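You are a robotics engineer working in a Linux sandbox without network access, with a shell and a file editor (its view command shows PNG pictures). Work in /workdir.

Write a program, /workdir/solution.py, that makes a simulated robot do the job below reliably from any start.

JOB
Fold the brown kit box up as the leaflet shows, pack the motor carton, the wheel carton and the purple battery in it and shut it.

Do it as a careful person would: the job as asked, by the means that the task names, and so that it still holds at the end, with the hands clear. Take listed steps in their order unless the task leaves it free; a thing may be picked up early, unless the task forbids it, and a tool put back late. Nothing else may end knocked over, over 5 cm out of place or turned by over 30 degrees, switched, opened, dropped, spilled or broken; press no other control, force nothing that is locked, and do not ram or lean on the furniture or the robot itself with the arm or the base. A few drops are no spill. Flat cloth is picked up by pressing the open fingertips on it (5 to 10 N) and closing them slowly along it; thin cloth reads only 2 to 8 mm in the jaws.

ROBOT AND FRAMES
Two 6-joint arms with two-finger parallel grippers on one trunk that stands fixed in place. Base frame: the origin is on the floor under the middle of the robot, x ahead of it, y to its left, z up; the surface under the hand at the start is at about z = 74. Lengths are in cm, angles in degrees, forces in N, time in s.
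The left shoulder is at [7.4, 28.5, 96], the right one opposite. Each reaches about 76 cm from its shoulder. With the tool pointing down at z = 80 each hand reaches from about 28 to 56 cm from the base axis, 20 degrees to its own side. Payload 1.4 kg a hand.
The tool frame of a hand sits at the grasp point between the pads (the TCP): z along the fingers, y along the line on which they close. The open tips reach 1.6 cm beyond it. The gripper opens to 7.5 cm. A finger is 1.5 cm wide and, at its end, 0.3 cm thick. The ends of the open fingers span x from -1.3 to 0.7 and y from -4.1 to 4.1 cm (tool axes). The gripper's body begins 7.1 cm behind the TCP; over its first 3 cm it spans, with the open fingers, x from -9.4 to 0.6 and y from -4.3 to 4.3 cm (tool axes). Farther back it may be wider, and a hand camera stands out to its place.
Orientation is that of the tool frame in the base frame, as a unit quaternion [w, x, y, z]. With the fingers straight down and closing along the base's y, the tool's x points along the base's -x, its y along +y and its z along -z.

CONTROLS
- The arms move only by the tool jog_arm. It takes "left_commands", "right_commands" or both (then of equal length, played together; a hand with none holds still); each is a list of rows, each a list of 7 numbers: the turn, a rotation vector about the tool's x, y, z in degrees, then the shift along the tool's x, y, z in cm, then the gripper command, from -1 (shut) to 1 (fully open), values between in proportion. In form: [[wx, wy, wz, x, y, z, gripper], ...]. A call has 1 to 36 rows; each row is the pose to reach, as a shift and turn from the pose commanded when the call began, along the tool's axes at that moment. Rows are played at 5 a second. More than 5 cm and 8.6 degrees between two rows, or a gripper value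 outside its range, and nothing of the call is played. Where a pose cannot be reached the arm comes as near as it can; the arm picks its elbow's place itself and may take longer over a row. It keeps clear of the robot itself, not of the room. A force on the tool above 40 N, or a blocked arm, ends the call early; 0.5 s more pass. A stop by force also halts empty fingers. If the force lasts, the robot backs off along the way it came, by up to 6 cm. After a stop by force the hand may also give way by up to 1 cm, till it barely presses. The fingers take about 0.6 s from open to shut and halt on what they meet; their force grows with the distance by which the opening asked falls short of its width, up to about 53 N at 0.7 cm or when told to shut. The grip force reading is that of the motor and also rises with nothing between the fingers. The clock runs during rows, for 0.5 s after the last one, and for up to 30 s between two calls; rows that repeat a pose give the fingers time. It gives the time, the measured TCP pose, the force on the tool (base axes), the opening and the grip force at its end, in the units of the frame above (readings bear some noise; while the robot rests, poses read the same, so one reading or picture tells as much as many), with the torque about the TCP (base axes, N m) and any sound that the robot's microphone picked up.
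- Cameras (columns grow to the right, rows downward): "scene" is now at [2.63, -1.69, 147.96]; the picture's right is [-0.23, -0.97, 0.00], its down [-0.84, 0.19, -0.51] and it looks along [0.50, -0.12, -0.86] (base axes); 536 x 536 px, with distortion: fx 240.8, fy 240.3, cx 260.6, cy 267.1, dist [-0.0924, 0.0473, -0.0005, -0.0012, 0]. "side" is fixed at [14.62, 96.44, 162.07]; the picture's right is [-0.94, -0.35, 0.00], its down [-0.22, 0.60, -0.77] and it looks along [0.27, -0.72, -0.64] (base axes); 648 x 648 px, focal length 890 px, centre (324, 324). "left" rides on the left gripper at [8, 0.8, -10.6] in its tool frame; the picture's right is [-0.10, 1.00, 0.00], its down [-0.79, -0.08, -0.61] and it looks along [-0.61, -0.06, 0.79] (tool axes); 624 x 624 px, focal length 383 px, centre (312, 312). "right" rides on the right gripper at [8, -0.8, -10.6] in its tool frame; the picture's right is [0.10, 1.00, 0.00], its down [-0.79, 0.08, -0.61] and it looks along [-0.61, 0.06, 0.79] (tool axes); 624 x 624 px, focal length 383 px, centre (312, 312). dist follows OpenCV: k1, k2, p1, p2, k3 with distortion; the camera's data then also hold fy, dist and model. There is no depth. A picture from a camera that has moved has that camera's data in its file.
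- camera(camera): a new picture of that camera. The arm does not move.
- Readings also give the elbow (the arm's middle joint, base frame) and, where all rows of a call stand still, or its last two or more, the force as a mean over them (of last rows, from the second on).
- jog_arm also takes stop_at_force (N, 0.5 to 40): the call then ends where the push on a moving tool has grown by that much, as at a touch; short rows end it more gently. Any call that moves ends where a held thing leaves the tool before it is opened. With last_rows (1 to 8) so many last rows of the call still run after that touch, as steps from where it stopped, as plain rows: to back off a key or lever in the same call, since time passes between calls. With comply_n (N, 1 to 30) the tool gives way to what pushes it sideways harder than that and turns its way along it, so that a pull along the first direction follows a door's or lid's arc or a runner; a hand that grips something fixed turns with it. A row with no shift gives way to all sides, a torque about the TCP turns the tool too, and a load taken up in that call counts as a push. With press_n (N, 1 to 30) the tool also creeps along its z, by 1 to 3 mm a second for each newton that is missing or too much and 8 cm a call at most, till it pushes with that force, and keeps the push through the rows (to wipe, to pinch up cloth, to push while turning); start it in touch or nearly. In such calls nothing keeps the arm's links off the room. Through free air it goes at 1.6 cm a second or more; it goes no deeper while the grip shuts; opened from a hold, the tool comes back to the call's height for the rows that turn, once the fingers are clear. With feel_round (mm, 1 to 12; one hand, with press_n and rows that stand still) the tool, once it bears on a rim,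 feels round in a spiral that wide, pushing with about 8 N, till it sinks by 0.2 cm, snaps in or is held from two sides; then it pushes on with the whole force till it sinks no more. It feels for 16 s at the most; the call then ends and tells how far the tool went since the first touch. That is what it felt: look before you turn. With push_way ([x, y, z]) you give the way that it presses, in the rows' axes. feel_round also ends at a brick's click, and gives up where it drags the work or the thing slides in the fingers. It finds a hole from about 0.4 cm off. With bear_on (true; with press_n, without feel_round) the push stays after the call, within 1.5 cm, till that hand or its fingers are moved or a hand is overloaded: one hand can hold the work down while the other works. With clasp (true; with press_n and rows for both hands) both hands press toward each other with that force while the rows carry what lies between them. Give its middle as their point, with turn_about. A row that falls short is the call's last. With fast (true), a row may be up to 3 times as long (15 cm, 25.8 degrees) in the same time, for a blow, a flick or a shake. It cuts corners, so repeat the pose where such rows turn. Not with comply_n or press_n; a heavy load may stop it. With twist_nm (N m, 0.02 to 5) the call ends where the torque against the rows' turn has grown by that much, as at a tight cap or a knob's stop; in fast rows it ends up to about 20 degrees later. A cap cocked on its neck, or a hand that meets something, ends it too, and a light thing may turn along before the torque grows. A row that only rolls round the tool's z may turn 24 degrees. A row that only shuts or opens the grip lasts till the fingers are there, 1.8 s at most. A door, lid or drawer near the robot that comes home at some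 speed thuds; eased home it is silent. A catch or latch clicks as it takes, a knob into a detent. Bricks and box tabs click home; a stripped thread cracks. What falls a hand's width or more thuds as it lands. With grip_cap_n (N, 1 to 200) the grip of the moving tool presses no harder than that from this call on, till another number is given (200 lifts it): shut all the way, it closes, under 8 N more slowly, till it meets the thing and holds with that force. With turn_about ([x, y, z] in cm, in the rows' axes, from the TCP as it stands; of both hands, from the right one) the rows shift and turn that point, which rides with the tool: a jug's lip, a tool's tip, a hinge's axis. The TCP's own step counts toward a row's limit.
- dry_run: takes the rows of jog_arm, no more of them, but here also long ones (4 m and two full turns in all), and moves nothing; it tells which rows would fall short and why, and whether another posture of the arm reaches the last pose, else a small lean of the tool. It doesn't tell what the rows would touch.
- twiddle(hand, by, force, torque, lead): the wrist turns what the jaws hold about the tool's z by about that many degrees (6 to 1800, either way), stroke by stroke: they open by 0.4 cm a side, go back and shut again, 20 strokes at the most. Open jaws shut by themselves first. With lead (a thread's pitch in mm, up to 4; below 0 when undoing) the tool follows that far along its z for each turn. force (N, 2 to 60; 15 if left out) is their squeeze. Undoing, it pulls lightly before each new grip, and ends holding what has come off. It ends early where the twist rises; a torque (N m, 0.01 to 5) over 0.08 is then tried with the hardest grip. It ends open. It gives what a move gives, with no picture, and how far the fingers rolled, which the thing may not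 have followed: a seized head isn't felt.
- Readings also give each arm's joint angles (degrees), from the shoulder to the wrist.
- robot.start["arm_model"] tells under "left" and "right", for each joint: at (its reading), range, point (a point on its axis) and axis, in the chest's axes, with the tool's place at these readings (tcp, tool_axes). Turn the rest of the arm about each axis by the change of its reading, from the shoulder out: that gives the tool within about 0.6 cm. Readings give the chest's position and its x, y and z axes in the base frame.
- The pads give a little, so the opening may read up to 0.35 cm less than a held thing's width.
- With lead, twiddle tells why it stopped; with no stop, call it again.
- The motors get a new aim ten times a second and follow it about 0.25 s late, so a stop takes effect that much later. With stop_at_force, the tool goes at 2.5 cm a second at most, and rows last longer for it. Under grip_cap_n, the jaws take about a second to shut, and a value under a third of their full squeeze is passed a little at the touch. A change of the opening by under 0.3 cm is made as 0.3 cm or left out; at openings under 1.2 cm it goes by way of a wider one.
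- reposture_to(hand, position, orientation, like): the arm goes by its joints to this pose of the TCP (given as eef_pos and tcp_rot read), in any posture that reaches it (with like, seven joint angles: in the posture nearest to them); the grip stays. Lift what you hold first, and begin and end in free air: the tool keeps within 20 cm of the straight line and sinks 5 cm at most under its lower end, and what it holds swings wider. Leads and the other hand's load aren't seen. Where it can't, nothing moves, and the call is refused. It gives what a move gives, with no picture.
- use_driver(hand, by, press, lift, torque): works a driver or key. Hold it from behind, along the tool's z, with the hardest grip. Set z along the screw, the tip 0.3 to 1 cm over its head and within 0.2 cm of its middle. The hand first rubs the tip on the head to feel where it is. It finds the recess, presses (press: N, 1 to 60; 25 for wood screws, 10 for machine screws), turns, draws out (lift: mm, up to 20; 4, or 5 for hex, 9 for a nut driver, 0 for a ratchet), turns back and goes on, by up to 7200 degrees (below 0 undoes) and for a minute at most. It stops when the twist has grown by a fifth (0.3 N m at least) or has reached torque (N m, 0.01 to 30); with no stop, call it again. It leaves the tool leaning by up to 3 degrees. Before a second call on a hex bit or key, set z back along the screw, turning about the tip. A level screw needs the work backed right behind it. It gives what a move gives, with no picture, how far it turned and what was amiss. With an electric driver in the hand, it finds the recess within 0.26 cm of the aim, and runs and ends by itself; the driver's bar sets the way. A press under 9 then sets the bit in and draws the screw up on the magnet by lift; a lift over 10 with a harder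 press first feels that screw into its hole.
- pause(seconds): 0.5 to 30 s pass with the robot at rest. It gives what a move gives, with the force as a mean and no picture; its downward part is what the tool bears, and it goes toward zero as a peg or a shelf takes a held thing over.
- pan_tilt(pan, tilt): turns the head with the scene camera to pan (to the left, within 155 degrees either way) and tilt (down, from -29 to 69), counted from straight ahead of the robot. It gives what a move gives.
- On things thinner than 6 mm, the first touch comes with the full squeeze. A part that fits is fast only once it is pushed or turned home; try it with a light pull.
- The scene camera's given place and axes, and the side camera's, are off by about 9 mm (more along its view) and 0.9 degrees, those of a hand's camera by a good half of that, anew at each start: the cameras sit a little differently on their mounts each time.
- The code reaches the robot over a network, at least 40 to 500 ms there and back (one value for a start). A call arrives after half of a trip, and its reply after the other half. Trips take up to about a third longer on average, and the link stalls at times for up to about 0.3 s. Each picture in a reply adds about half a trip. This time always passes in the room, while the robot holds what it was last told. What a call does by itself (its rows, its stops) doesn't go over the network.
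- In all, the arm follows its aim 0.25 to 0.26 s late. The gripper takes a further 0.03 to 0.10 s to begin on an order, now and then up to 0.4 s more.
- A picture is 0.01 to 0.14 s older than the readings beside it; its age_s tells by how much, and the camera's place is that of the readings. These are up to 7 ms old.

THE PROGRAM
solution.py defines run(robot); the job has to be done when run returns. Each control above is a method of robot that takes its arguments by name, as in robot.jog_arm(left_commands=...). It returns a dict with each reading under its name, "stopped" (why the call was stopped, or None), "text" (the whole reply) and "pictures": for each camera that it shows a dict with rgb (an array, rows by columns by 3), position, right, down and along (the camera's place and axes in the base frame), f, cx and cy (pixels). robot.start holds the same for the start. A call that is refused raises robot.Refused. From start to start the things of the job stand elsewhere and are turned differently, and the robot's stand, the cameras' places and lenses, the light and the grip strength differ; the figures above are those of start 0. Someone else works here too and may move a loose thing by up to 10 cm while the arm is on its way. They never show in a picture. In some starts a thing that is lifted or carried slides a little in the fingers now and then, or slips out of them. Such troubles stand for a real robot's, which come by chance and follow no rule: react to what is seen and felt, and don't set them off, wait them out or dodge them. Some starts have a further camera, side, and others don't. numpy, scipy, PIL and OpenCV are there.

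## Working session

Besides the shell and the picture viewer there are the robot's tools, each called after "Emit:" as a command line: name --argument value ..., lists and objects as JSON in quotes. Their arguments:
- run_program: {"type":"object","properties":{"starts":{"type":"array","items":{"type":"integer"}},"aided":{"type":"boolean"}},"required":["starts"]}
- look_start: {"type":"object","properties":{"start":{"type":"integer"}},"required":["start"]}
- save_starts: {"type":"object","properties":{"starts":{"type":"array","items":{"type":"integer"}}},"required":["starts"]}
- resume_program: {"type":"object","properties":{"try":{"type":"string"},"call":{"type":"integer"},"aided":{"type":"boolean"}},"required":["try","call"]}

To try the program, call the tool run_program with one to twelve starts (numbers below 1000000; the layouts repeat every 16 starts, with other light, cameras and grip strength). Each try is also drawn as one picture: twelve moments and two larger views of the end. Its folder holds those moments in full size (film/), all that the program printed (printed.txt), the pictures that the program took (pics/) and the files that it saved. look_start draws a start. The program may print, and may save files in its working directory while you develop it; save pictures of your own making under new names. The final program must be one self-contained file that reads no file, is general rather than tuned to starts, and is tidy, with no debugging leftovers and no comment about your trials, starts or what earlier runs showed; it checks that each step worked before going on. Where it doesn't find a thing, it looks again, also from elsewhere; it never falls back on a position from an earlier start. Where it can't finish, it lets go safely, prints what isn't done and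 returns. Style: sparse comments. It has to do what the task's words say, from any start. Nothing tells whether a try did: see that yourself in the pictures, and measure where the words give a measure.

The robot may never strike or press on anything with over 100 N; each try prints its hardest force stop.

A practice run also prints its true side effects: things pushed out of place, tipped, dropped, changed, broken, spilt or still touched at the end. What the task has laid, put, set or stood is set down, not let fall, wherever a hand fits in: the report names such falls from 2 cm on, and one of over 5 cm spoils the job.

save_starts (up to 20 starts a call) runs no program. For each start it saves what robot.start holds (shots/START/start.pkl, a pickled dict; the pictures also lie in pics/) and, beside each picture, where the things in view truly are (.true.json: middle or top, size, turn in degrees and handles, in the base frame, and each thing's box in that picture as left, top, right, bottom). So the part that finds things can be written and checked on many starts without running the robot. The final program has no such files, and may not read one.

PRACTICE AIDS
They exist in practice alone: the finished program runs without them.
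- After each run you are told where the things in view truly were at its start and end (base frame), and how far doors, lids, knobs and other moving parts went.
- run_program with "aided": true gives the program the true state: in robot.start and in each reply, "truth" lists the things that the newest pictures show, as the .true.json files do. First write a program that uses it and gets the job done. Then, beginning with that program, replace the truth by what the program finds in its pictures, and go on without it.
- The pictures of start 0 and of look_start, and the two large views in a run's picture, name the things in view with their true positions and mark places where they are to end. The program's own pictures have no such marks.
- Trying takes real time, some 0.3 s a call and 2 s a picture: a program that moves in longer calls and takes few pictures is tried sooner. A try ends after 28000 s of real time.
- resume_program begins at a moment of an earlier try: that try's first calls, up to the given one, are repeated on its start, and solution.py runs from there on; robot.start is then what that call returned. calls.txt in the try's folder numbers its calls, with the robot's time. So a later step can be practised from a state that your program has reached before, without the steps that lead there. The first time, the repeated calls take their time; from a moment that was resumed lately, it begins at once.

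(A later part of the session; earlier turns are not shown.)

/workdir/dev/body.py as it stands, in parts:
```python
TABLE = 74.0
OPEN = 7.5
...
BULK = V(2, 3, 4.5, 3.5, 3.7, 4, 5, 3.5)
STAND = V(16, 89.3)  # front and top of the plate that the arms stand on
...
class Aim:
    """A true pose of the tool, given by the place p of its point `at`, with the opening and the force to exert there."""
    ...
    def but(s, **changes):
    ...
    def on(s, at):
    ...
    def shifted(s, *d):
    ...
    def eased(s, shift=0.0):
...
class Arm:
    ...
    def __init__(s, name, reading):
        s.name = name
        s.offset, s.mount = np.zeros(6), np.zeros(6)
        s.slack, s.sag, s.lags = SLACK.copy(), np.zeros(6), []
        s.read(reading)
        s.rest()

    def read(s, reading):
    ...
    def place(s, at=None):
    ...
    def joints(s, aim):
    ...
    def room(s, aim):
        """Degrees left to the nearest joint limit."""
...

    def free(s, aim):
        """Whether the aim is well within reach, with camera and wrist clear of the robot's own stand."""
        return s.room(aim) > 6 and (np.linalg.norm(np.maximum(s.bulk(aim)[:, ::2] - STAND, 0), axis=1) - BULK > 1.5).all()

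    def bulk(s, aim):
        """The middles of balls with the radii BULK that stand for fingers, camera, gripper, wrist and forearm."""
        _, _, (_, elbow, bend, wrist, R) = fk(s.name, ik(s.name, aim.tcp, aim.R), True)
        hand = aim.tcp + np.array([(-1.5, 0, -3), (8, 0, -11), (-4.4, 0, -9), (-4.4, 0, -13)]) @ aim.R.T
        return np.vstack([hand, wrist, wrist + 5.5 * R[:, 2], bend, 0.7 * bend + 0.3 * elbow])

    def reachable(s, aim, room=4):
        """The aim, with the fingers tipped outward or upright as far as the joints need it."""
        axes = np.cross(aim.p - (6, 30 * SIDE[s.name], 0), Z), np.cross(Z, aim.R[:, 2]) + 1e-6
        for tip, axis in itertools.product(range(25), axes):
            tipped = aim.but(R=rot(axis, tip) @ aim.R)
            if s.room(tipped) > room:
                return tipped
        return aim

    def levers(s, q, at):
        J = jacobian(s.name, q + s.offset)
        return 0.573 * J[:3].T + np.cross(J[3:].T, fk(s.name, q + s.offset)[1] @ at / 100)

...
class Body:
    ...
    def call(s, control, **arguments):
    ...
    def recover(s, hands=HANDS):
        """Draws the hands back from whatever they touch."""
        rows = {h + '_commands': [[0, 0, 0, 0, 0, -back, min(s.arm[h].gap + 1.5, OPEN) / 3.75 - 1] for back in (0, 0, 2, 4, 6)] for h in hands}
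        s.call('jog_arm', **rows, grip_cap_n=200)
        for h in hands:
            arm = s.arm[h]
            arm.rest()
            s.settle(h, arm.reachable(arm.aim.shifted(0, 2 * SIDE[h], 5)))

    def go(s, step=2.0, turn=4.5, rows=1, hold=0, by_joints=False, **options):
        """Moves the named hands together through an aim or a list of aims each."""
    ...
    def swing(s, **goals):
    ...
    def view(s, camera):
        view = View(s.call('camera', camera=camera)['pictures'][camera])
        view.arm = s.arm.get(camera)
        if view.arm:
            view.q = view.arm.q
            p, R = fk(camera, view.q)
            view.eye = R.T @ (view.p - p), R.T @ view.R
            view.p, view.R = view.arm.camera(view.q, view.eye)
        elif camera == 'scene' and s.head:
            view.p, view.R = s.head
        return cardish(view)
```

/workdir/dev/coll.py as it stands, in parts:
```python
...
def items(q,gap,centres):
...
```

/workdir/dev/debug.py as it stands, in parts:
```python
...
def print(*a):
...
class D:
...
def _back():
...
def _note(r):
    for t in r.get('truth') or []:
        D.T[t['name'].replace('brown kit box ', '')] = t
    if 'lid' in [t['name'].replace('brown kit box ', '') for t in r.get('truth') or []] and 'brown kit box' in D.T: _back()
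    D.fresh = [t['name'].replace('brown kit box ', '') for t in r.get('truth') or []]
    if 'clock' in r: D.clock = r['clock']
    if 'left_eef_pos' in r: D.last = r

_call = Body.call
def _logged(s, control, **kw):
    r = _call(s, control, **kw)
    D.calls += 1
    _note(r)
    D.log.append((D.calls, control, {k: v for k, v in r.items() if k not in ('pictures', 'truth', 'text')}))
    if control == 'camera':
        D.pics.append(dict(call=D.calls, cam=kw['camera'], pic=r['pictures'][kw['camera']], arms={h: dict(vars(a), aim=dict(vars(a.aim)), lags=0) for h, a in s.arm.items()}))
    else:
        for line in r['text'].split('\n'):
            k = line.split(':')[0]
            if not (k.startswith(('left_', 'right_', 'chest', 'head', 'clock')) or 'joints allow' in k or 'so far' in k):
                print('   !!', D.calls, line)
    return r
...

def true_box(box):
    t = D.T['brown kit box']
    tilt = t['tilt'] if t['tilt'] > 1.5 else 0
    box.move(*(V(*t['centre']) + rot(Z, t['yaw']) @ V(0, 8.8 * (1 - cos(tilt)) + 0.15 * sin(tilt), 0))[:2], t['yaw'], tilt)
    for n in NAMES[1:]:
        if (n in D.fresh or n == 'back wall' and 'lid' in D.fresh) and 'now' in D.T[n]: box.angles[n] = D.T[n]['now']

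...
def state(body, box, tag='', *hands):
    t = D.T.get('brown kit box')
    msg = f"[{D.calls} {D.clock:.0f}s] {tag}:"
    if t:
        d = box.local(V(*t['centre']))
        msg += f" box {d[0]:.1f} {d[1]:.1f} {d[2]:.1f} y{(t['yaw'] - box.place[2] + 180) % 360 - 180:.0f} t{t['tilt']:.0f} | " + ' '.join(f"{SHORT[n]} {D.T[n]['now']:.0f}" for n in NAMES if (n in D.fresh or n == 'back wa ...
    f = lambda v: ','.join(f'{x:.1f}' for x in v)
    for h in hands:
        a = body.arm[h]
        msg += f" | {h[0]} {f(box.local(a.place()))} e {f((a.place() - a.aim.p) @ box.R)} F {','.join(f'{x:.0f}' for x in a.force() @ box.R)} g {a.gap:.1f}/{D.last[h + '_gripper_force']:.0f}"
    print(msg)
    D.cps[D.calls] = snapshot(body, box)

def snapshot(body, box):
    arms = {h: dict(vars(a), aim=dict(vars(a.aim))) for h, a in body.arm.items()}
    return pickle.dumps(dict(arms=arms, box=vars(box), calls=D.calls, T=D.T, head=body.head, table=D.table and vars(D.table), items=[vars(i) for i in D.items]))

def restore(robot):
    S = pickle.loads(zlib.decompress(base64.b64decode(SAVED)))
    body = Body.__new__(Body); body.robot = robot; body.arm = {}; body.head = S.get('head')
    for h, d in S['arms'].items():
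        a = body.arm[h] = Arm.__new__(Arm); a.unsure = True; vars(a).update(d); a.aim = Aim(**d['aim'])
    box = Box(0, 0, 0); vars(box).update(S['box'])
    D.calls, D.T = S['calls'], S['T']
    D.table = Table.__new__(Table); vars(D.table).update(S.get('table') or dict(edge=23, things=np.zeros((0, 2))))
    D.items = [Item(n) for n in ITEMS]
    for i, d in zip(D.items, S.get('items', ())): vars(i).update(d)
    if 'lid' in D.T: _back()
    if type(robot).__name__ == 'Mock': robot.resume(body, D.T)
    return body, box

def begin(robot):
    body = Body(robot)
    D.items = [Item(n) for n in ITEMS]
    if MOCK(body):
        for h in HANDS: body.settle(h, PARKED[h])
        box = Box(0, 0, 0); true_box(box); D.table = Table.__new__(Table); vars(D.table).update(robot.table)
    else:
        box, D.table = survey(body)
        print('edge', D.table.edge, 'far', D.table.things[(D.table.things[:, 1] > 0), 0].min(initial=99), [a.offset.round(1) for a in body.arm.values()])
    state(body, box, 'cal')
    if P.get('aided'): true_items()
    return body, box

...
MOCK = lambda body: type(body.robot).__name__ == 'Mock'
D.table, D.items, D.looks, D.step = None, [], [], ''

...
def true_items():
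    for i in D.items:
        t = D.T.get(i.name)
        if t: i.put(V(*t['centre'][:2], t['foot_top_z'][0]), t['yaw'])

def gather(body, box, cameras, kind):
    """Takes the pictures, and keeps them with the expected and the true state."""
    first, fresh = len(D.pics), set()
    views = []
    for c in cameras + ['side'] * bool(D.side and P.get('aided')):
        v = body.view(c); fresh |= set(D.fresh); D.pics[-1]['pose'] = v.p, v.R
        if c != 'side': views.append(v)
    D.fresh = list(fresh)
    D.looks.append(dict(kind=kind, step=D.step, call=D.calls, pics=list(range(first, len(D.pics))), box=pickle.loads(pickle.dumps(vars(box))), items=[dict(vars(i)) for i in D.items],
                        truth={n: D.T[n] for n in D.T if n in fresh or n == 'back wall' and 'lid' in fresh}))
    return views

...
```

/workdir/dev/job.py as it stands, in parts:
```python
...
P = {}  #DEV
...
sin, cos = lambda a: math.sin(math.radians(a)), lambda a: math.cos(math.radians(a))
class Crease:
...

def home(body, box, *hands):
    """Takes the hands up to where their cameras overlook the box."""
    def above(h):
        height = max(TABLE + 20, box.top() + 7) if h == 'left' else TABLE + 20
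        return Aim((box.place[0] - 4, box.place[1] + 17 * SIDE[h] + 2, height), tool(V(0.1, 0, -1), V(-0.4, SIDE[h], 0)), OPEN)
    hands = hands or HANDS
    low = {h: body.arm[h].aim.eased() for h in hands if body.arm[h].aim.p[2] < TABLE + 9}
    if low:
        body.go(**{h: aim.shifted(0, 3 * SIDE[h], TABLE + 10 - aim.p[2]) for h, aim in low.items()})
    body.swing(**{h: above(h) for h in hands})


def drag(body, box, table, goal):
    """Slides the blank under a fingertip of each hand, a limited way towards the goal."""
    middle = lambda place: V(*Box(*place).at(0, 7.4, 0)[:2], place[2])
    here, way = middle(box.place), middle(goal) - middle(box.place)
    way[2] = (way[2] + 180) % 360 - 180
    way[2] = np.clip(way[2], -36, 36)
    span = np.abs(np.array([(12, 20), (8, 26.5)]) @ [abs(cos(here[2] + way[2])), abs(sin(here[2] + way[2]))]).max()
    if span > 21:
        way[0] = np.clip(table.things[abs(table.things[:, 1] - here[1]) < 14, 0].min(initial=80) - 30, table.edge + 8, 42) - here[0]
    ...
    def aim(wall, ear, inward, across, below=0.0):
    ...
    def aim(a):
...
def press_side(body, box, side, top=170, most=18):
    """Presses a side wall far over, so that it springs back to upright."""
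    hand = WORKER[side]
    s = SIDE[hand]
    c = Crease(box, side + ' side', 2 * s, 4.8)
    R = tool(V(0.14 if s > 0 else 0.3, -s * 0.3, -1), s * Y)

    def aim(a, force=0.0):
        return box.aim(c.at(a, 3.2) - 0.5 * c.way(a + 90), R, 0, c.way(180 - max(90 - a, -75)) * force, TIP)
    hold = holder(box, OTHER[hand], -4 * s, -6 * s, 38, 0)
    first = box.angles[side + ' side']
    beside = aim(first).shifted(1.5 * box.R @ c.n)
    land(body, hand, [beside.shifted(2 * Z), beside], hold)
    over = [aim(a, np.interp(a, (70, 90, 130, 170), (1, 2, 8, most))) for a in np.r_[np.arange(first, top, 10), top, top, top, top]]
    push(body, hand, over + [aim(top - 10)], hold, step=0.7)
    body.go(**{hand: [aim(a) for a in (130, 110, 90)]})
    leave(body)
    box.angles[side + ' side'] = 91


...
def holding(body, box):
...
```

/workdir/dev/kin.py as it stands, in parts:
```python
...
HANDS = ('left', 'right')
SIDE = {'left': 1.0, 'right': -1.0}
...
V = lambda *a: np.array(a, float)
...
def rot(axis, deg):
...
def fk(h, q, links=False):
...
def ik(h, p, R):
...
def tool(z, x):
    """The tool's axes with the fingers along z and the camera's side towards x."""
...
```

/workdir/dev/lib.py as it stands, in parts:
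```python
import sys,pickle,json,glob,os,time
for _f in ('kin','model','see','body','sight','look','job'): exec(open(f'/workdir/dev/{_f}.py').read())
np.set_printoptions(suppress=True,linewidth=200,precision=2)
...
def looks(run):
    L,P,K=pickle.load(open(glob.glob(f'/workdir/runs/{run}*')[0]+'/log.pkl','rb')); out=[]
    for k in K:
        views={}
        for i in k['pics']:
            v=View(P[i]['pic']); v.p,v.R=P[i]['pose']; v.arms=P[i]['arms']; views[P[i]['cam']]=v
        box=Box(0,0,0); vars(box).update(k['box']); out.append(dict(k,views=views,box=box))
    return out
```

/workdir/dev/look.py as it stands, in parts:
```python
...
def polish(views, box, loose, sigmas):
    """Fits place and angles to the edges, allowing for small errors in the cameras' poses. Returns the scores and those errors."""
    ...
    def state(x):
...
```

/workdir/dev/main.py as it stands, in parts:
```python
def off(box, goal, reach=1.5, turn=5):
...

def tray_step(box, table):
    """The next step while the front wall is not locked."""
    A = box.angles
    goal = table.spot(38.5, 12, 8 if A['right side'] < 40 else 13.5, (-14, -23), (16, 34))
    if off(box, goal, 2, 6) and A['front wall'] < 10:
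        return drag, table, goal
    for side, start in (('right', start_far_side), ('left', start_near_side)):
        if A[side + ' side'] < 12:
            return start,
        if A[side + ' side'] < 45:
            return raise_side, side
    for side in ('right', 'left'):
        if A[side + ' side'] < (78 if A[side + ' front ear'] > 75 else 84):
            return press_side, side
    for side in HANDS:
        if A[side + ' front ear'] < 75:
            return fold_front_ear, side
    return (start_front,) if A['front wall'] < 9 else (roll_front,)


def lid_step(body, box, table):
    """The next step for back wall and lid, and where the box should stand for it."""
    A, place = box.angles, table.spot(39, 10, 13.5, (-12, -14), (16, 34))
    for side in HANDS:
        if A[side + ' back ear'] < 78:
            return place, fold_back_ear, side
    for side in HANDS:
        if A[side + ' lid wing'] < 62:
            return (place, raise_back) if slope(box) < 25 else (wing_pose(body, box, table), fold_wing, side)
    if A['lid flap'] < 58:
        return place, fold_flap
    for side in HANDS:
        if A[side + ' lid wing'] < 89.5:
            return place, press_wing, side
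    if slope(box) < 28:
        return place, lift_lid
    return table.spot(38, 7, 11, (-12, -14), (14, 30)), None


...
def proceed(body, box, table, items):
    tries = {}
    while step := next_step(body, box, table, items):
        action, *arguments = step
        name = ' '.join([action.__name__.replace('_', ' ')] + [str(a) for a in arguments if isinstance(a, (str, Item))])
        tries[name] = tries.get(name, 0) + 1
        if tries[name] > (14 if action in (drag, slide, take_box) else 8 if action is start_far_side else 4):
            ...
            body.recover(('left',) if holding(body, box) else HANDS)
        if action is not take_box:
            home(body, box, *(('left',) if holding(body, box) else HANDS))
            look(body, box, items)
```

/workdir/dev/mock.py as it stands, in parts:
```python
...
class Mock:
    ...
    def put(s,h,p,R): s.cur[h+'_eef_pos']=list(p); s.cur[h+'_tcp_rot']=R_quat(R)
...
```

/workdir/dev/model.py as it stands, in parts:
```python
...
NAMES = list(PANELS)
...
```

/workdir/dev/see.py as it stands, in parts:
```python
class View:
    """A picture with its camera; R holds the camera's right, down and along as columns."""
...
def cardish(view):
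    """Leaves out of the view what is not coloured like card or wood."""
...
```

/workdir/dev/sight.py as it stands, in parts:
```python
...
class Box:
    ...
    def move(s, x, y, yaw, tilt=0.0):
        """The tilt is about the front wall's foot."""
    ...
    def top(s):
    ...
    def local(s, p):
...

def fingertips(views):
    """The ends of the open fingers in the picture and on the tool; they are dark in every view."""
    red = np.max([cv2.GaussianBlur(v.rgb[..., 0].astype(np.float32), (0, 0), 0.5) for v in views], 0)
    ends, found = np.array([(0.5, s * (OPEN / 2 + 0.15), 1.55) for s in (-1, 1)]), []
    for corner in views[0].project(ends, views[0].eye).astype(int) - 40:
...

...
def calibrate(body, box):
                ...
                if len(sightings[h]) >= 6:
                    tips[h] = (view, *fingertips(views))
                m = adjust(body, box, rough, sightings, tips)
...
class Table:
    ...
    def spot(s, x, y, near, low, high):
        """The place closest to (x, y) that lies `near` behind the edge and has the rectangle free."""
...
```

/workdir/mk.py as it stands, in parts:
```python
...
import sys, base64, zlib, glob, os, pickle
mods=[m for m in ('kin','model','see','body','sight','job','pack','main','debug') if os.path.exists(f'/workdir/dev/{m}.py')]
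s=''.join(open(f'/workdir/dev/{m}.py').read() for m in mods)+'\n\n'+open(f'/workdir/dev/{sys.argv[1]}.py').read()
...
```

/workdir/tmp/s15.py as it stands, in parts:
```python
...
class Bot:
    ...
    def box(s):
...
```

View /workdir/tmp/a.png

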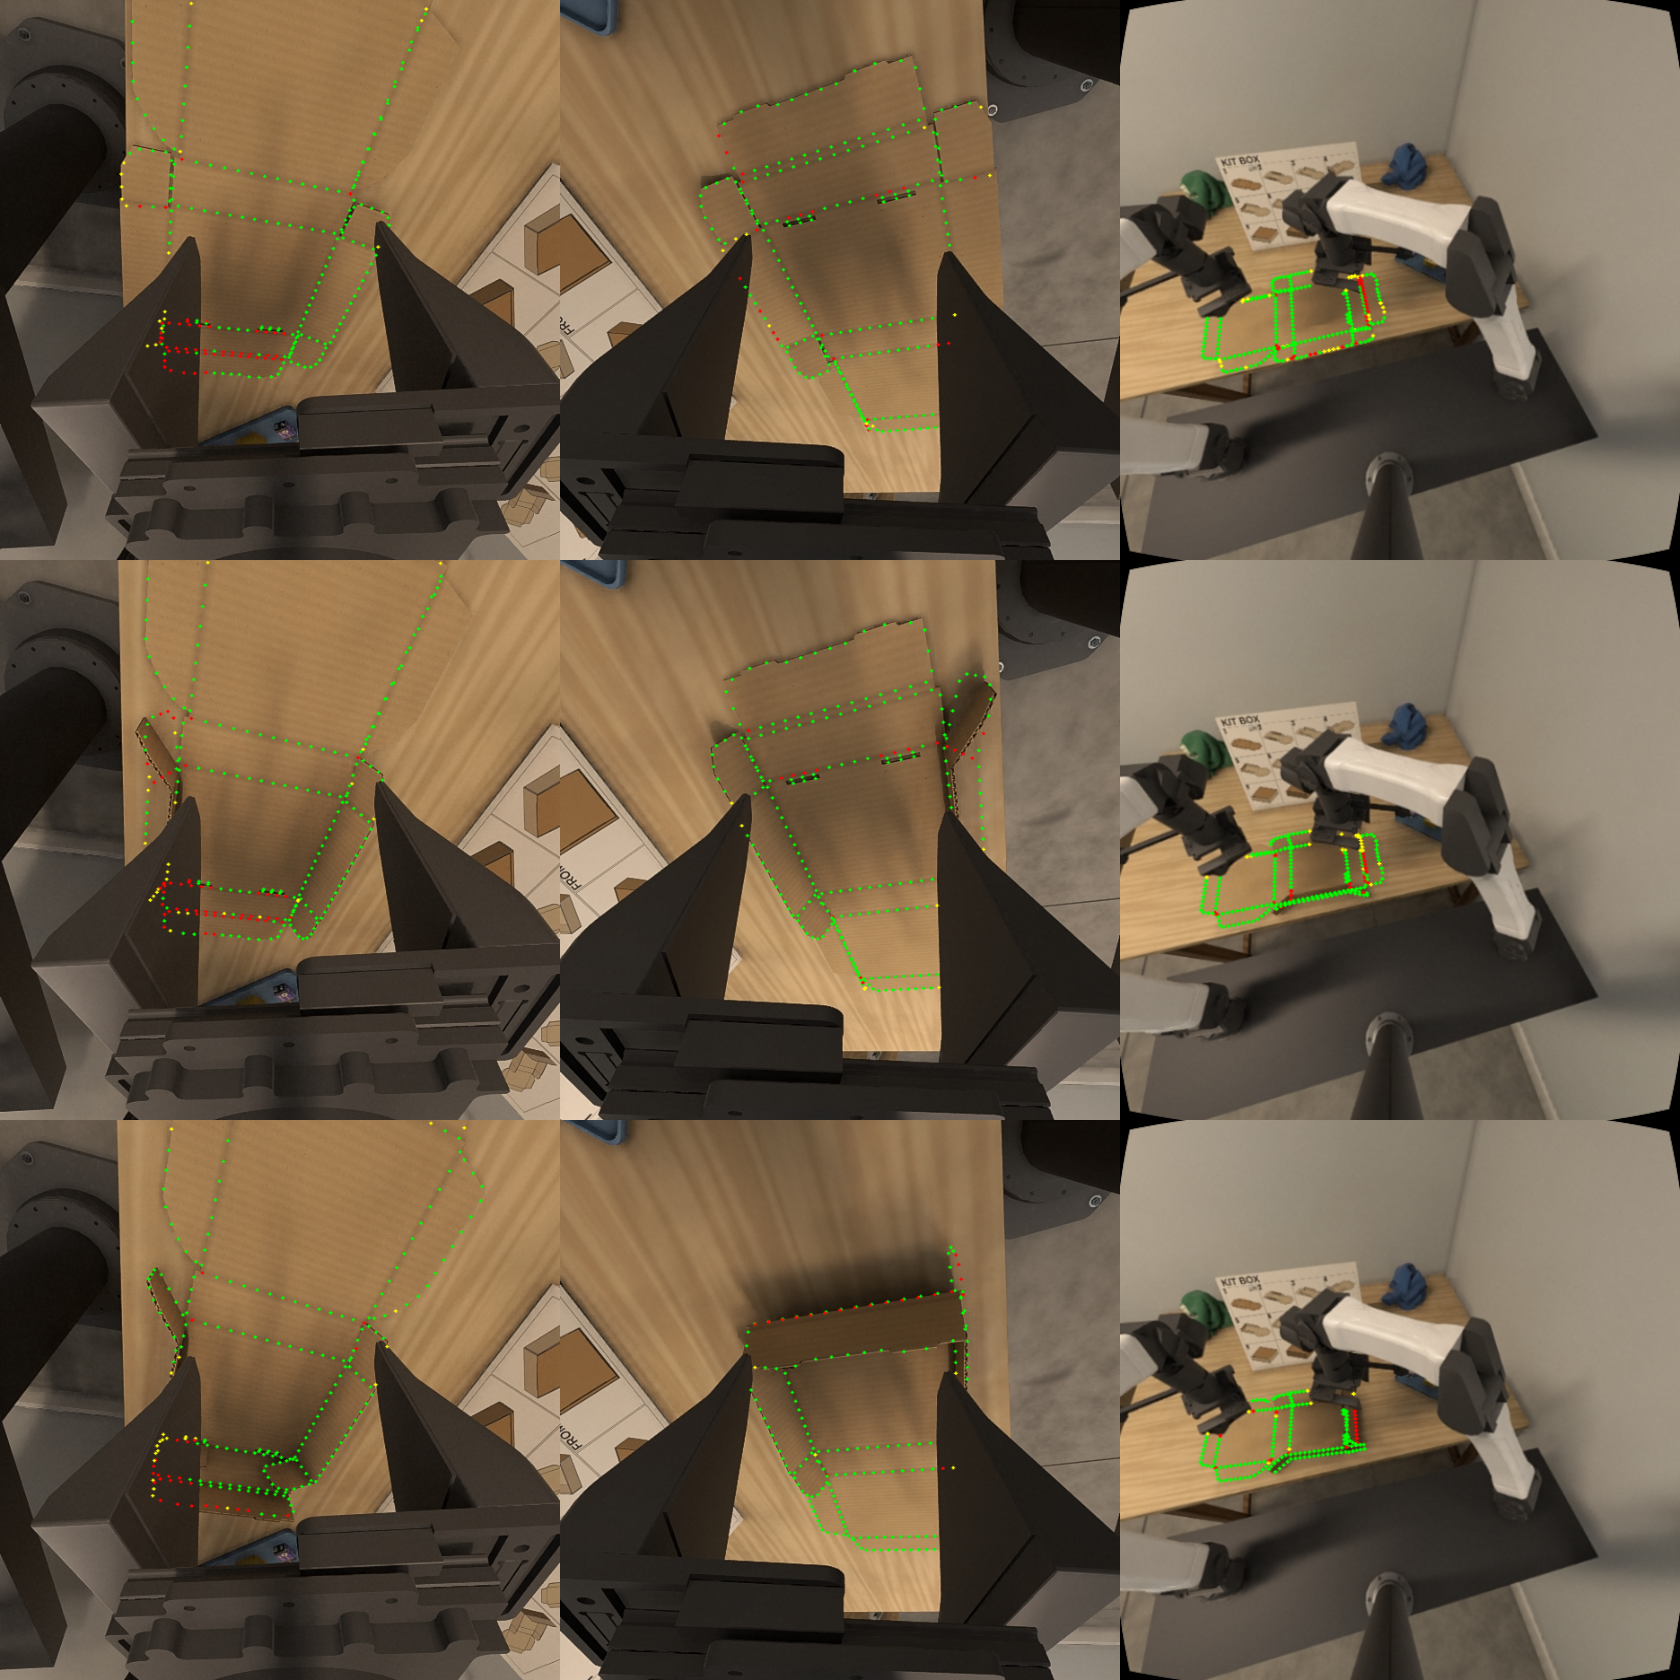

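```bash
cd /workdir; cat > tmp/sub.py <<'E'
def sub(f,a,b,count=1):
    f='/workdir/dev/'+f+'.py' if '/' not in f else f
    s=open(f).read(); assert a in s,(f,a); assert s.count(a)==count,(f,a,s.count(a)); open(f,'w').write(s.replace(a,b))
def cut(f,a,b,new):
    f='/workdir/dev/'+f+'.py' if '/' not in f else f
    s=open(f).read(); i=s.index(a); j=s.index(b,i+1) if b else len(s); open(f,'w').write(s[:i]+new+s[j:])
E
python3 - <<'E'
exec(open('/workdir/tmp/sub.py').read())
cut('body','    def free(s, aim):','    def bulk(','''    def free(s, aim, room=6):
        """Whether the aim is well within reach, with camera and wrist clear of the robot's own stand."""
        return s.room(aim) > room and (np.linalg.norm(np.maximum(s.bulk(aim)[:, ::2] - STAND, 0), axis=1) - BULK > room / 4).all()

''')
cut('body','    def reachable(','    def levers(','''    def reachable(s, aim, room=4):
        """The aim, with the fingers tipped outward, upright or inward as far as the arm needs it."""
        axes = np.cross(aim.p - (6, 30 * SIDE[s.name], 0), Z), np.cross(Z, aim.R[:, 2]) + 1e-6, Y
        for tip, axis in itertools.product(range(25), axes):
            tipped = aim.but(R=rot(axis, tip) @ aim.R)
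            if s.free(tipped, room):
                return tipped
        return aim

''')
sub('body',"fk(s.name, ik(s.name, aim.tcp, aim.R), True)\n        hand = aim.tcp + np.array([(-1.5, 0, -3), (8, 0, -11), (-4.4, 0, -9), (-4.4, 0, -13)]) @ aim.R.T","fk(s.name, s.joints(aim), True)\n        hand = p + np.array([(-1.5, 0, -3), (8, 0, -11), (-4.4, 0, -9), (-4.4, 0, -13)]) @ axes.T")
sub('body',"_, _, (_, elbow, bend, wrist, R) =","p, axes, (_, elbow, bend, wrist, R) =")
sub('body',"        s.offset, s.mount = np.zeros(6), np.zeros(6)\n","        s.offset, s.mount, s.blind = np.zeros(6), np.zeros(6), False\n")
sub('body','''        elif camera == 'scene' and s.head:
            view.p, view.R = s.head
        return cardish(view)''','''            view.free *= ~np.array(view.arm.blind)
        elif s.head:
            view.p, view.R = s.head
        return view''')
sub('body',"view = View(s.call('camera', camera=camera)['pictures'][camera])","view = cardish(View(s.call('camera', camera=camera)['pictures'][camera]))")
sub('body','''        """Draws the hands back from whatever they touch."""
''','''        """Draws the hands back from whatever they touch."""
        hands = [h for h in hands if s.arm[h].unsure or s.arm[h].aim.p[2] < TABLE + 19.5]
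''')
sub('body','''        s.call('jog_arm', **rows, grip_cap_n=200)
''','''        if rows:
            s.call('jog_arm', **rows, grip_cap_n=200)
''')
sub('sight','''def fingertips(views):
    """The ends of the open fingers in the picture and on the tool; they are dark in every view."""
    red = np.max([cv2.GaussianBlur(v.rgb[..., 0].astype(np.float32), (0, 0), 0.5) for v in views], 0)
''','''def fingertips(arm, views):
    """The ends of the open fingers in the picture and on the tool. The hand is dark in every view, and is masked from now on."""
    red = np.max([cv2.GaussianBlur(v.rgb[..., 0].astype(np.float32), (0, 0), 0.5) for v in views], 0)
    arm.blind = cv2.dilate((red < 0.58 * np.median(red[:len(red) // 3])).astype(np.uint8), np.ones((11, 11))) > 0
''')
sub('sight',"*fingertips(views))","*fingertips(arm, views))")
cut('job','def home(','def drag(','''def overlook(box, hand, x=-7):
    """A place above the box from which the hand's camera looks along it."""
    height = max(TABLE + 20, box.top() + 7) if hand == 'left' else TABLE + 20
    return Aim((box.place[0] + x, box.place[1] + 17 * SIDE[hand] + 2, height), tool(V(0.1, 0, -1), V(x / 50, SIDE[hand], 0)), OPEN)


def home(body, box, hands, x=-7):
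    low = {h: body.arm[h].aim.eased() for h in hands if body.arm[h].aim.p[2] < TABLE + 9}
    if low:
        body.go(**{h: aim.shifted(0, 3 * SIDE[h], TABLE + 10 - aim.p[2]) for h, aim in low.items()})
    body.swing(**{h: overlook(box, h, x) for h in hands})


''')
cut('main','def tray_step(','def lid_step(','''def tray_step(box, table):
    """The next step while the front wall is not locked."""
    A = box.angles
    far = np.interp(A['right side'], (35, 50, 75), (15.7, 14.3, 12.5))
    goal = table.spot(38.5, 12, 8 if A['right side'] < 72 and A['left side'] < 12 else 13.5, (-14, -23), (far, 34))
    if off(box, goal, 2, 6) and A['front wall'] < 10:
        return drag, table, goal
    for side, start in (('right', start_far_side), ('left', start_near_side)):
        if A[side + ' side'] < 12:
            return (press_side, 'right') if side == 'left' and A['right side'] < 72 else (start,)
        if A[side + ' side'] < 40:
            return raise_side, side
    for side in ('right', 'left'):
        if A[side + ' side'] < (78 if A[side + ' front ear'] > 75 else 82):
            return press_side, side
    for side in HANDS:
        if A[side + ' front ear'] < 75:
            return fold_front_ear, side
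    return (start_front,) if A['front wall'] < 9 else (roll_front,)


''')
cut('main','        if action is not take_box:',None,'''        if action is not take_box:
            look(body, box, items)
''')
sub('job',"    body.go(**{hand: [aim(a) for a in (130, 110, 90)]})","    state(body, box, 'over', hand)  #DEV\n    body.go(**{hand: [aim(a) for a in (130, 110, 90)]})")
cut('debug','def true_box(','SHORT =','''def _sides():
    t = D.T['brown kit box']; R = rot(Z, t['yaw']) @ rot(X, t['tilt'] * (t['tilt'] > 1.5))
    for side, sg in (('left', -1), ('right', 1)):
        for e in (' front ear', ' back ear'):
            if side + ' side' not in D.fresh and side + e in D.fresh:
                q, a = (V(*D.T[side + e]['pivot']) - t['centre']) @ R, V(*D.T[side + e]['axis']) @ R
                a = a * np.sign(a[0] * (q[0] - sg * 9.15) + a[2] * q[2])
                D.T[side + ' side'] = dict(now=math.degrees(math.atan2(a[2], sg * a[0]))); D.fresh.append(side + ' side')

def true_box(box):
    t = D.T['brown kit box']
    tilt = t['tilt'] if t['tilt'] > 1.5 else 0
    box.move(*(V(*t['centre']) + rot(Z, t['yaw']) @ V(0, 8.8 * (1 - cos(tilt)) + 0.15 * sin(tilt), 0))[:2], t['yaw'], tilt)
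    for n in NAMES[1:]:
        if n in D.fresh and 'now' in D.T[n]: box.angles[n] = D.T[n]['now']

''')
cut('debug',"    if 'lid' in [t['name']","    if 'clock' in r","""    D.fresh = [t['name'].replace('brown kit box ', '') for t in r.get('truth') or []]
    if 'brown kit box' in D.fresh:
        _sides()
        if 'lid' in D.fresh and 'back wall' not in D.fresh: _back(); D.fresh.append('back wall')
""")
sub('debug',"if (n in D.fresh or n == 'back wall' and 'lid' in D.fresh) and not (box","if n in D.fresh and not (box")
sub('debug',"abs(D.T[n]['now']) > 0.5)","abs(D.T[n]['now']) > 2.5)")
sub('debug',"        d = box.local(V(*t['centre']))\n","        d = box.local(V(*t['centre']) + (*D.gauge[:2], 0))\n")
sub('debug',"(t['yaw'] - box.place[2] + 180)","(t['yaw'] + D.gauge[2] - box.place[2] + 180)")
sub('debug',"calls=D.calls, T=D.T,","calls=D.calls, T=D.T, gauge=D.gauge,")
sub('debug',"    D.calls, D.T = S['calls'], S['T']","    D.calls, D.T, D.gauge = S['calls'], S['T'], S.get('gauge', np.zeros(3))")
sub('debug',"a.unsure = True; vars(a)","a.unsure = True; a.blind = False; vars(a)")
sub('debug',"arms={h: dict(vars(a), aim=dict(vars(a.aim)), lags=0) for h, a in s.arm.items()}","blind=getattr(s.arm.get(kw['camera']), 'blind', False)")
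sub('debug',"    state(body, box, 'cal')\n","    if D.T: t = D.T['brown kit box']; D.gauge = box.place - (*t['centre'][:2], t['yaw']); print('gauge', D.gauge)\n")
sub('debug',"D.table, D.items, D.looks, D.step = None, [], [], ''","D.table, D.items, D.looks, D.step, D.gauge = None, [], [], '', np.zeros(3)")
sub('debug',"i.put(V(*t['centre'][:2], t['foot_top_z'][0]), t['yaw'])","i.put(V(*t['centre'][:2] + D.gauge[:2], t['foot_top_z'][0]), t['yaw'])")
cut('debug','def gather(',None,'''def gather(body, box, cameras):
    views = []
    for c in cameras:
        v = body.view(c); D.seen |= set(D.fresh); D.pics[-1]['pose'] = v.p, v.R
        views.append(v)
    return views

def keep(body, box, kind, first):
    D.fresh = list(D.seen)
    D.looks.append(dict(kind=kind, step=D.step, call=D.calls, pics=list(range(first, len(D.pics))), box=pickle.loads(pickle.dumps(vars(box))), items=[dict(vars(i)) for i in D.items],
                        truth={n: D.T[n] for n in D.seen}, gauge=D.gauge))

def look(body, box, items=()):
    hands, views, first, D.seen = ('left',) if holding(body, box) else HANDS, [], len(D.pics), set()
    for x in (5, -7):
        home(body, box, hands, x)
        if not MOCK(body): views += gather(body, box, hands)
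    if MOCK(body): return
    views += gather(body, box, ['scene'])
    keep(body, box, 'box', first)
    state(body, box, 'look')
    true_box(box); true_items()
    box.move(*(box.place + D.gauge), box.tilt)
    for v in views: v.error = (0.15, 0.3) if v.arm else (0.3, 0.3)
    before = box.place
    scores, poses = polish(views, box, [], (8, 6, 4, 3, 2, 1.5, 1))
    print('     seen', (box.place - before).round(1), ' '.join(f'{len(s)}/{s.mean():.1f}' for s in scores if len(s)))

def sight_item(body, box, item, camera):
    if MOCK(body): return
    first, D.seen = len(D.pics), set()
    gather(body, box, [camera]); keep(body, box, item.name, first); true_items()
''')
sub('/workdir/mk.py',"'sight','job'","'sight','look','job'")
sub('lib',"v.arms=P[i]['arms']; views[P[i]['cam']]=v","v=cardish(v); v.free*=~np.array(P[i].get('blind',False)); v.cam=P[i]['cam']; views.append(v)")
sub('lib',"        views={}\n","        views=[]\n")
E
./mk.py e54; for n in 8 9 11 5; do echo "== $n"; timeout 120 python3 dev/mock.py $n 2>&1 | tail -8 | cut -c1-220; done
```

```text
== 8
mock ok 738
  near drag/drag:1029: arms/sent/plate/table/joint/endlag/items [27.4 27.1  0.6 12.6 11.4 -1.7 11. ]
  near drag/drag:1030: arms/sent/plate/table/joint/endlag/items [27.3 27.  -0.   5.6 41.3 -1.7 16.6]
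  near lift lid/behind_lid:1425: arms/sent/plate/table/joint/endlag/items [26.4 26.7  6.6  5.5  1.6 -1.1  9.7]
  near lift lid/behind_lid:1426: arms/sent/plate/table/joint/endlag/items [34.2 34.5  6.6  5.5  3.6 -0.9  9.7]
== 9
  near start far side/home:998: arms/sent/plate/table/joint/endlag/items [ 1.9  1.8  4.3  9.7  5.3 -1.3 25.5]
  near start front/start_front:1213: arms/sent/plate/table/joint/endlag/items [ 13.7  14.   14.7   3.1  26.  -12.2   0.3]
  near start front/start_front:1215: arms/sent/plate/table/joint/endlag/items [  3.8   8.1  14.1   3.1  23.2 -17.1   0.3]
  near start front/start_front:1217: arms/sent/plate/table/joint/endlag/items [  3.8   8.1  14.1   3.1  23.2 -17.1   0.3]
  near start front/start_front:1218: arms/sent/plate/table/joint/endlag/items [ 8.8  9.2 14.4  3.1 34.4 -0.7  0.3]
  near fold flap/let_go:1134: arms/sent/plate/table/joint/endlag/items [24.1 24.4  0.6  6.  20.8 -0.7  7.4]
  near lift lid/behind_lid:1425: arms/sent/plate/table/joint/endlag/items [26.5 26.7  7.2  5.5  1.5 -1.   3.3]
  near lift lid/behind_lid:1426: arms/sent/plate/table/joint/endlag/items [34.2 34.4  7.2  5.5  3.5 -0.9  3.3]
== 11
mock ok 727
== 5
mock ok 739
```

Emit:
run_program --starts '[11,0,8]' --aided true

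```text
start 11: the program ran to its end; ended at 277 s after 140 calls; force stops 0; side effects: none; picture: runs/106_start11/film.png
truly, at the start (base frame, cm): brown kit box middle [38.7, 5.2, 74.1], turned 9.0 degrees; motor carton middle [48.6, -21.8, 75.9], turned -85.0 degrees; brown kit box inside top [38.7, 5.4, 74.3], turned 9.0 degrees; wheel carton middle [41.2, -22.2, 75.6], turned -85.0 degrees; purple battery middle [33.7, -22.6, 75.2], turned -90.0 degrees; blue parts tray middle [41.2, -22.2, 74.6], turned -87.0 degrees; brown kit box inner wall middle [41.3, -11.1, 74.1], turned to 0.0 degrees (shut 90.0, open 0.0); brown kit box left side middle [27.3, 3.4, 74.1], turned to 0.0 degrees (shut 90.0, open 0.0); brown kit box left front ear middle [29.0, -7.7, 74.1], turned to -0.0 degrees (shut 90.0, open 0.0); brown kit box wall top middle [40.9, -8.4, 74.1], turned to -0.0 degrees (shut 90.0, open 0.0); brown kit box front wall middle [40.4, -5.7, 74.1], turned to -0.0 degrees (shut 90.0, open 0.0); brown kit box left back ear middle [25.6, 14.3, 74.1], turned to 0.0 degrees (shut 90.0, open 0.0); brown kit box back wall middle [37.0, 16.2, 74.1], turned to -0.0 degrees (shut 90.0, open 0.0); brown kit box right front ear middle [51.9, -4.1, 74.1], turned to -0.0 degrees (shut 90.0, open 0.0); brown kit box left lid wing middle [24.9, 25.3, 74.1], turned to 0.0 degrees (shut 90.0, open 0.0); brown kit box right side middle [50.1, 7.0, 74.1], turned to 0.0 degrees (shut 90.0, open 0.0)
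truly, at the end (base frame, cm): brown kit box middle [39.1, 12.4, 74.2], turned 0.0 degrees; motor carton middle [48.6, -21.8, 75.9], turned -85.0 degrees; brown kit box inside top [39.1, 12.6, 74.3], turned 0.0 degrees; wheel carton middle [41.2, -22.2, 75.6], turned -85.0 degrees; purple battery middle [33.7, -22.6, 75.2], turned -90.0 degrees; brown kit box left front ear middle [27.6, 1.1, 74.2], turned to 1.1 degrees (shut 90.0, open 0.0); brown kit box left lid wing middle [28.4, 34.3, 74.2], turned to 0.3 degrees (shut 90.0, open 0.0); brown kit box wall top middle [39.2, -1.4, 74.2], turned to -0.0 degrees (shut 90.0, open 0.0); brown kit box inner wall middle [39.2, -4.1, 74.2], turned to -0.0 degrees (shut 90.0, open 0.0); brown kit box front wall middle [39.2, 1.4, 74.2], turned to 0.3 degrees (shut 90.0, open 0.0); brown kit box lid middle [38.9, 34.1, 74.1], turned to 0.0 degrees (shut 90.0, open 0.0); brown kit box left back ear middle [27.5, 23.4, 74.2], turned to 0.1 degrees (shut 90.0, open 0.0); brown kit box back wall middle [39.0, 23.5, 74.2], turned to -0.0 degrees (shut 90.0, open 0.0); brown kit box lid flap middle [38.8, 44.2, 74.2], turned to 0.2 degrees (shut 90.0, open 0.0); brown kit box left side middle [27.5, 12.3, 74.2], turned to 0.1 degrees (shut 90.0, open 0.0); brown kit box right back ear middle [48.2, 23.1, 77.0], turned to 34.4 degrees (shut 90.0, open 0.0)
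truly, parts that move: brown kit box inner wall turns from 90 (shut) to 0 (open) degrees: 0 at the start, 0 to 0 on the way, -0 at the end; brown kit box left side turns from 90 (shut) to 0 (open) degrees: 0 at the start, 0 to 0.2 on the way, 0.1 at the end; brown kit box left front ear turns from 90 (shut) to 0 (open) degrees: -0 at the start, -0 to 1.4 on the way, 1.1 at the end; brown kit box wall top turns from 90 (shut) to 0 (open) degrees: -0 at the start, -0 to -0 on the way, -0 at the end; brown kit box front wall turns from 90 (shut) to 0 (open) degrees: -0 at the start, -0 to 1.1 on the way, 0.3 at the end; brown kit box left back ear turns from 90 (shut) to 0 (open) degrees: 0 at the start, 0 to 0.1 on the way, 0.1 at the end; brown kit box back wall turns from 90 (shut) to 0 (open) degrees: -0 at the start, -0.7 to 0.1 on the way, -0 at the end; brown kit box right front ear turns from 90 (shut) to 0 (open) degrees: -0 at the start, -0 to -0 on the way, 0 at the end

start 0: the program ran to its end; ended at 315 s after 150 calls; force stops 0; side effects: none; picture: runs/106_start0/film.png
truly, at the start (base frame, cm): brown kit box middle [47.5, 4.8, 74.1], turned 3.0 degrees; motor carton middle [43.5, -32.7, 75.9], turned 139.0 degrees; brown kit box inside top [47.5, 5.0, 74.3], turned 3.0 degrees; wheel carton middle [48.7, -27.3, 75.6], turned 139.0 degrees; purple battery middle [53.9, -21.9, 75.2], turned 134.0 degrees; brown kit box left side middle [35.9, 4.3, 74.1], turned to 0.0 degrees (shut 90.0, open 0.0); brown kit box left front ear middle [36.5, -6.9, 74.1], turned to -0.0 degrees (shut 90.0, open 0.0); brown kit box left back ear middle [35.5, 15.3, 74.1], turned to 0.0 degrees (shut 90.0, open 0.0); blue parts tray middle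 [48.7, -27.3, 74.6], turned 137.0 degrees; brown kit box inner wall middle [48.2, -11.7, 74.1], turned to 0.0 degrees (shut 90.0, open 0.0); brown kit box wall top middle [48.1, -9.0, 74.1], turned to -0.0 degrees (shut 90.0, open 0.0); brown kit box front wall middle [48.0, -6.2, 74.1], turned to -0.0 degrees (shut 90.0, open 0.0); brown kit box back wall middle [47.0, 15.9, 74.1], turned to -0.0 degrees (shut 90.0, open 0.0); brown kit box left lid wing middle [36.0, 26.3, 74.1], turned to 0.0 degrees (shut 90.0, open 0.0); brown kit box lid middle [46.5, 26.4, 74.1], turned to 0.0 degrees (shut 90.0, open 0.0); brown kit box right side middle [59.0, 5.3, 74.1], turned to 0.0 degrees (shut 90.0, open 0.0)
truly, at the end (base frame, cm): brown kit box middle [39.0, 12.1, 74.2], turned -2.0 degrees; motor carton middle [43.5, -32.7, 75.9], turned 139.0 degrees; brown kit box inside top [39.0, 12.3, 74.3], turned -2.0 degrees; wheel carton middle [48.7, -27.3, 75.6], turned 139.0 degrees; purple battery middle [53.9, -21.9, 75.2], turned 134.0 degrees; brown kit box left front ear middle [27.0, 1.4, 74.2], turned to 0.9 degrees (shut 90.0, open 0.0); brown kit box left lid wing middle [29.4, 34.5, 74.2], turned to 0.2 degrees (shut 90.0, open 0.0); brown kit box inner wall middle [38.3, -4.4, 74.2], turned to -0.0 degrees (shut 90.0, open 0.0); brown kit box wall top middle [38.4, -1.7, 74.2], turned to 0.0 degrees (shut 90.0, open 0.0); brown kit box front wall middle [38.5, 1.0, 74.2], turned to 0.2 degrees (shut 90.0, open 0.0); brown kit box lid middle [39.9, 33.7, 74.1], turned to 0.0 degrees (shut 90.0, open 0.0); brown kit box left back ear middle [27.9, 23.6, 74.2], turned to 0.1 degrees (shut 90.0, open 0.0); brown kit box back wall middle [39.5, 23.2, 74.2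], turned to -0.0 degrees (shut 90.0, open 0.0); brown kit box right front ear middle [49.0, 0.4, 76.1], turned to 0.1 degrees (shut 90.0, open 0.0); brown kit box right back ear middle [48.6, 22.2, 77.0], turned to 35.2 degrees (shut 90.0, open 0.0); brown kit box lid flap middle [40.3, 43.8, 74.2], turned to 0.3 degrees (shut 90.0, open 0.0)
truly, parts that move: brown kit box left side turns from 90 (shut) to 0 (open) degrees: 0 at the start, 0 to 0.2 on the way, 0.2 at the end; brown kit box left front ear turns from 90 (shut) to 0 (open) degrees: -0 at the start, -0 to 1.2 on the way, 0.9 at the end; brown kit box left back ear turns from 90 (shut) to 0 (open) degrees: 0 at the start, 0 to 0.1 on the way, 0.1 at the end; brown kit box inner wall turns from 90 (shut) to 0 (open) degrees: 0 at the start, 0 to 0 on the way, -0 at the end; brown kit box wall top turns from 90 (shut) to 0 (open) degrees: -0 at the start, -0 to -0 on the way, 0 at the end; brown kit box front wall turns from 90 (shut) to 0 (open) degrees: -0 at the start, -0 to 1.1 on the way, 0.2 at the end; brown kit box back wall turns from 90 (shut) to 0 (open) degrees: -0 at the start, -1.2 to 0.1 on the way, -0 at the end; brown kit box left lid wing turns from 90 (shut) to 0 (open) degrees: 0 at the start, 0 to 0.2 on the way, 0.2 at the end

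start 8: the program ran to its end; ended at 286 s after 141 calls; force stops 0; side effects: none; picture: runs/106_start8/film.png
truly, at the start (base frame, cm): brown kit box middle [34.3, 9.9, 74.1], turned 4.0 degrees; motor carton middle [51.2, -14.2, 75.9], turned -49.0 degrees; brown kit box inside top [34.3, 10.0, 74.3], turned 4.0 degrees; wheel carton middle [45.4, -18.9, 75.6], turned -49.0 degrees; purple battery middle [39.5, -23.6, 75.2], turned -54.0 degrees; brown kit box front wall middle [35.0, -1.2, 74.1], turned to -0.0 degrees (shut 90.0, open 0.0); brown kit box left side middle [22.7, 9.1, 74.1], turned to 0.0 degrees (shut 90.0, open 0.0); brown kit box back wall middle [33.6, 20.9, 74.1], turned to -0.0 degrees (shut 90.0, open 0.0); brown kit box wall top middle [35.2, -3.9, 74.1], turned to -0.0 degrees (shut 90.0, open 0.0); brown kit box right side middle [45.8, 10.6, 74.1], turned to 0.0 degrees (shut 90.0, open 0.0); brown kit box left front ear middle [23.5, -2.1, 74.1], turned to -0.0 degrees (shut 90.0, open 0.0); brown kit box inner wall middle [35.3, -6.6, 74.1], turned to 0.0 degrees (shut 90.0, open 0.0); brown kit box left back ear middle [22.0, 20.1, 74.1], turned to 0.0 degrees (shut 90.0, open 0.0); brown kit box right front ear middle [46.5, -0.6, 74.1], turned to -0.0 degrees (shut 90.0, open 0.0); brown kit box right back ear middle [45.1, 21.6, 74.1], turned to 0.0 degrees (shut 90.0, open 0.0); blue parts tray middle [45.4, -18.9, 74.6], turned -51.0 degrees
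truly, at the end (base frame, cm): brown kit box middle [37.9, 15.1, 74.2], turned -2.0 degrees; motor carton middle [51.2, -14.2, 75.9], turned -49.0 degrees; brown kit box inside top [37.9, 15.3, 74.3], turned -2.0 degrees; wheel carton middle [45.4, -18.9, 75.6], turned -49.0 degrees; purple battery middle [39.5, -23.6, 75.2], turned -54.0 degrees; brown kit box left lid wing middle [27.9, 37.4, 74.2], turned to 0.2 degrees (shut 90.0, open 0.0); brown kit box left front ear middle [26.0, 4.2, 74.2], turned to 1.1 degrees (shut 90.0, open 0.0); brown kit box inner wall middle [37.4, -1.4, 74.2], turned to -0.0 degrees (shut 90.0, open 0.0); brown kit box wall top middle [37.5, 1.3, 74.2], turned to 0.5 degrees (shut 90.0, open 0.0); brown kit box front wall middle [37.6, 4.1, 74.2], turned to 0.4 degrees (shut 90.0, open 0.0); brown kit box lid middle [38.4, 36.8, 74.1], turned to 0.0 degrees (shut 90.0, open 0.0); brown kit box left back ear middle [26.6, 26.5, 74.2], turned to 0.1 degrees (shut 90.0, open 0.0); brown kit box back wall middle [38.1, 26.2, 74.2], turned to -0.0 degrees (shut 90.0, open 0.0); brown kit box right front ear middle [47.7, 3.6, 76.3], turned to -1.3 degrees (shut 90.0, open 0.0); brown kit box lid flap middle [38.7, 46.9, 74.2], turned to 0.2 degrees (shut 90.0, open 0.0); brown kit box right back ear middle [47.4, 25.8, 76.7], turned to 18.6 degrees (shut 90.0, open 0.0)
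truly, parts that move: brown kit box front wall turns from 90 (shut) to 0 (open) degrees: -0 at the start, -0 to 1.9 on the way, 0.4 at the end; brown kit box left side turns from 90 (shut) to 0 (open) degrees: 0 at the start, 0 to 0.1 on the way, 0.1 at the end; brown kit box back wall turns from 90 (shut) to 0 (open) degrees: -0 at the start, -5.4 to 0.1 on the way, -0 at the end; brown kit box wall top turns from 90 (shut) to 0 (open) degrees: -0 at the start, -0 to 0.5 on the way, 0.5 at the end; brown kit box right side turns from 90 (shut) to 0 (open) degrees: 0 at the start, 0 to 108.9 on the way, 67.5 at the end; brown kit box left front ear turns from 90 (shut) to 0 (open) degrees: -0 at the start, -0 to 1.4 on the way, 1.1 at the end; brown kit box inner wall turns from 90 (shut) to 0 (open) degrees: 0 at the start, 0 to 0 on the way, -0 at the end; brown kit box left back ear turns from 90 (shut) to 0 (open) degrees: 0 at the start, 0 to 0.1 on the way, 0.1 at the end
```

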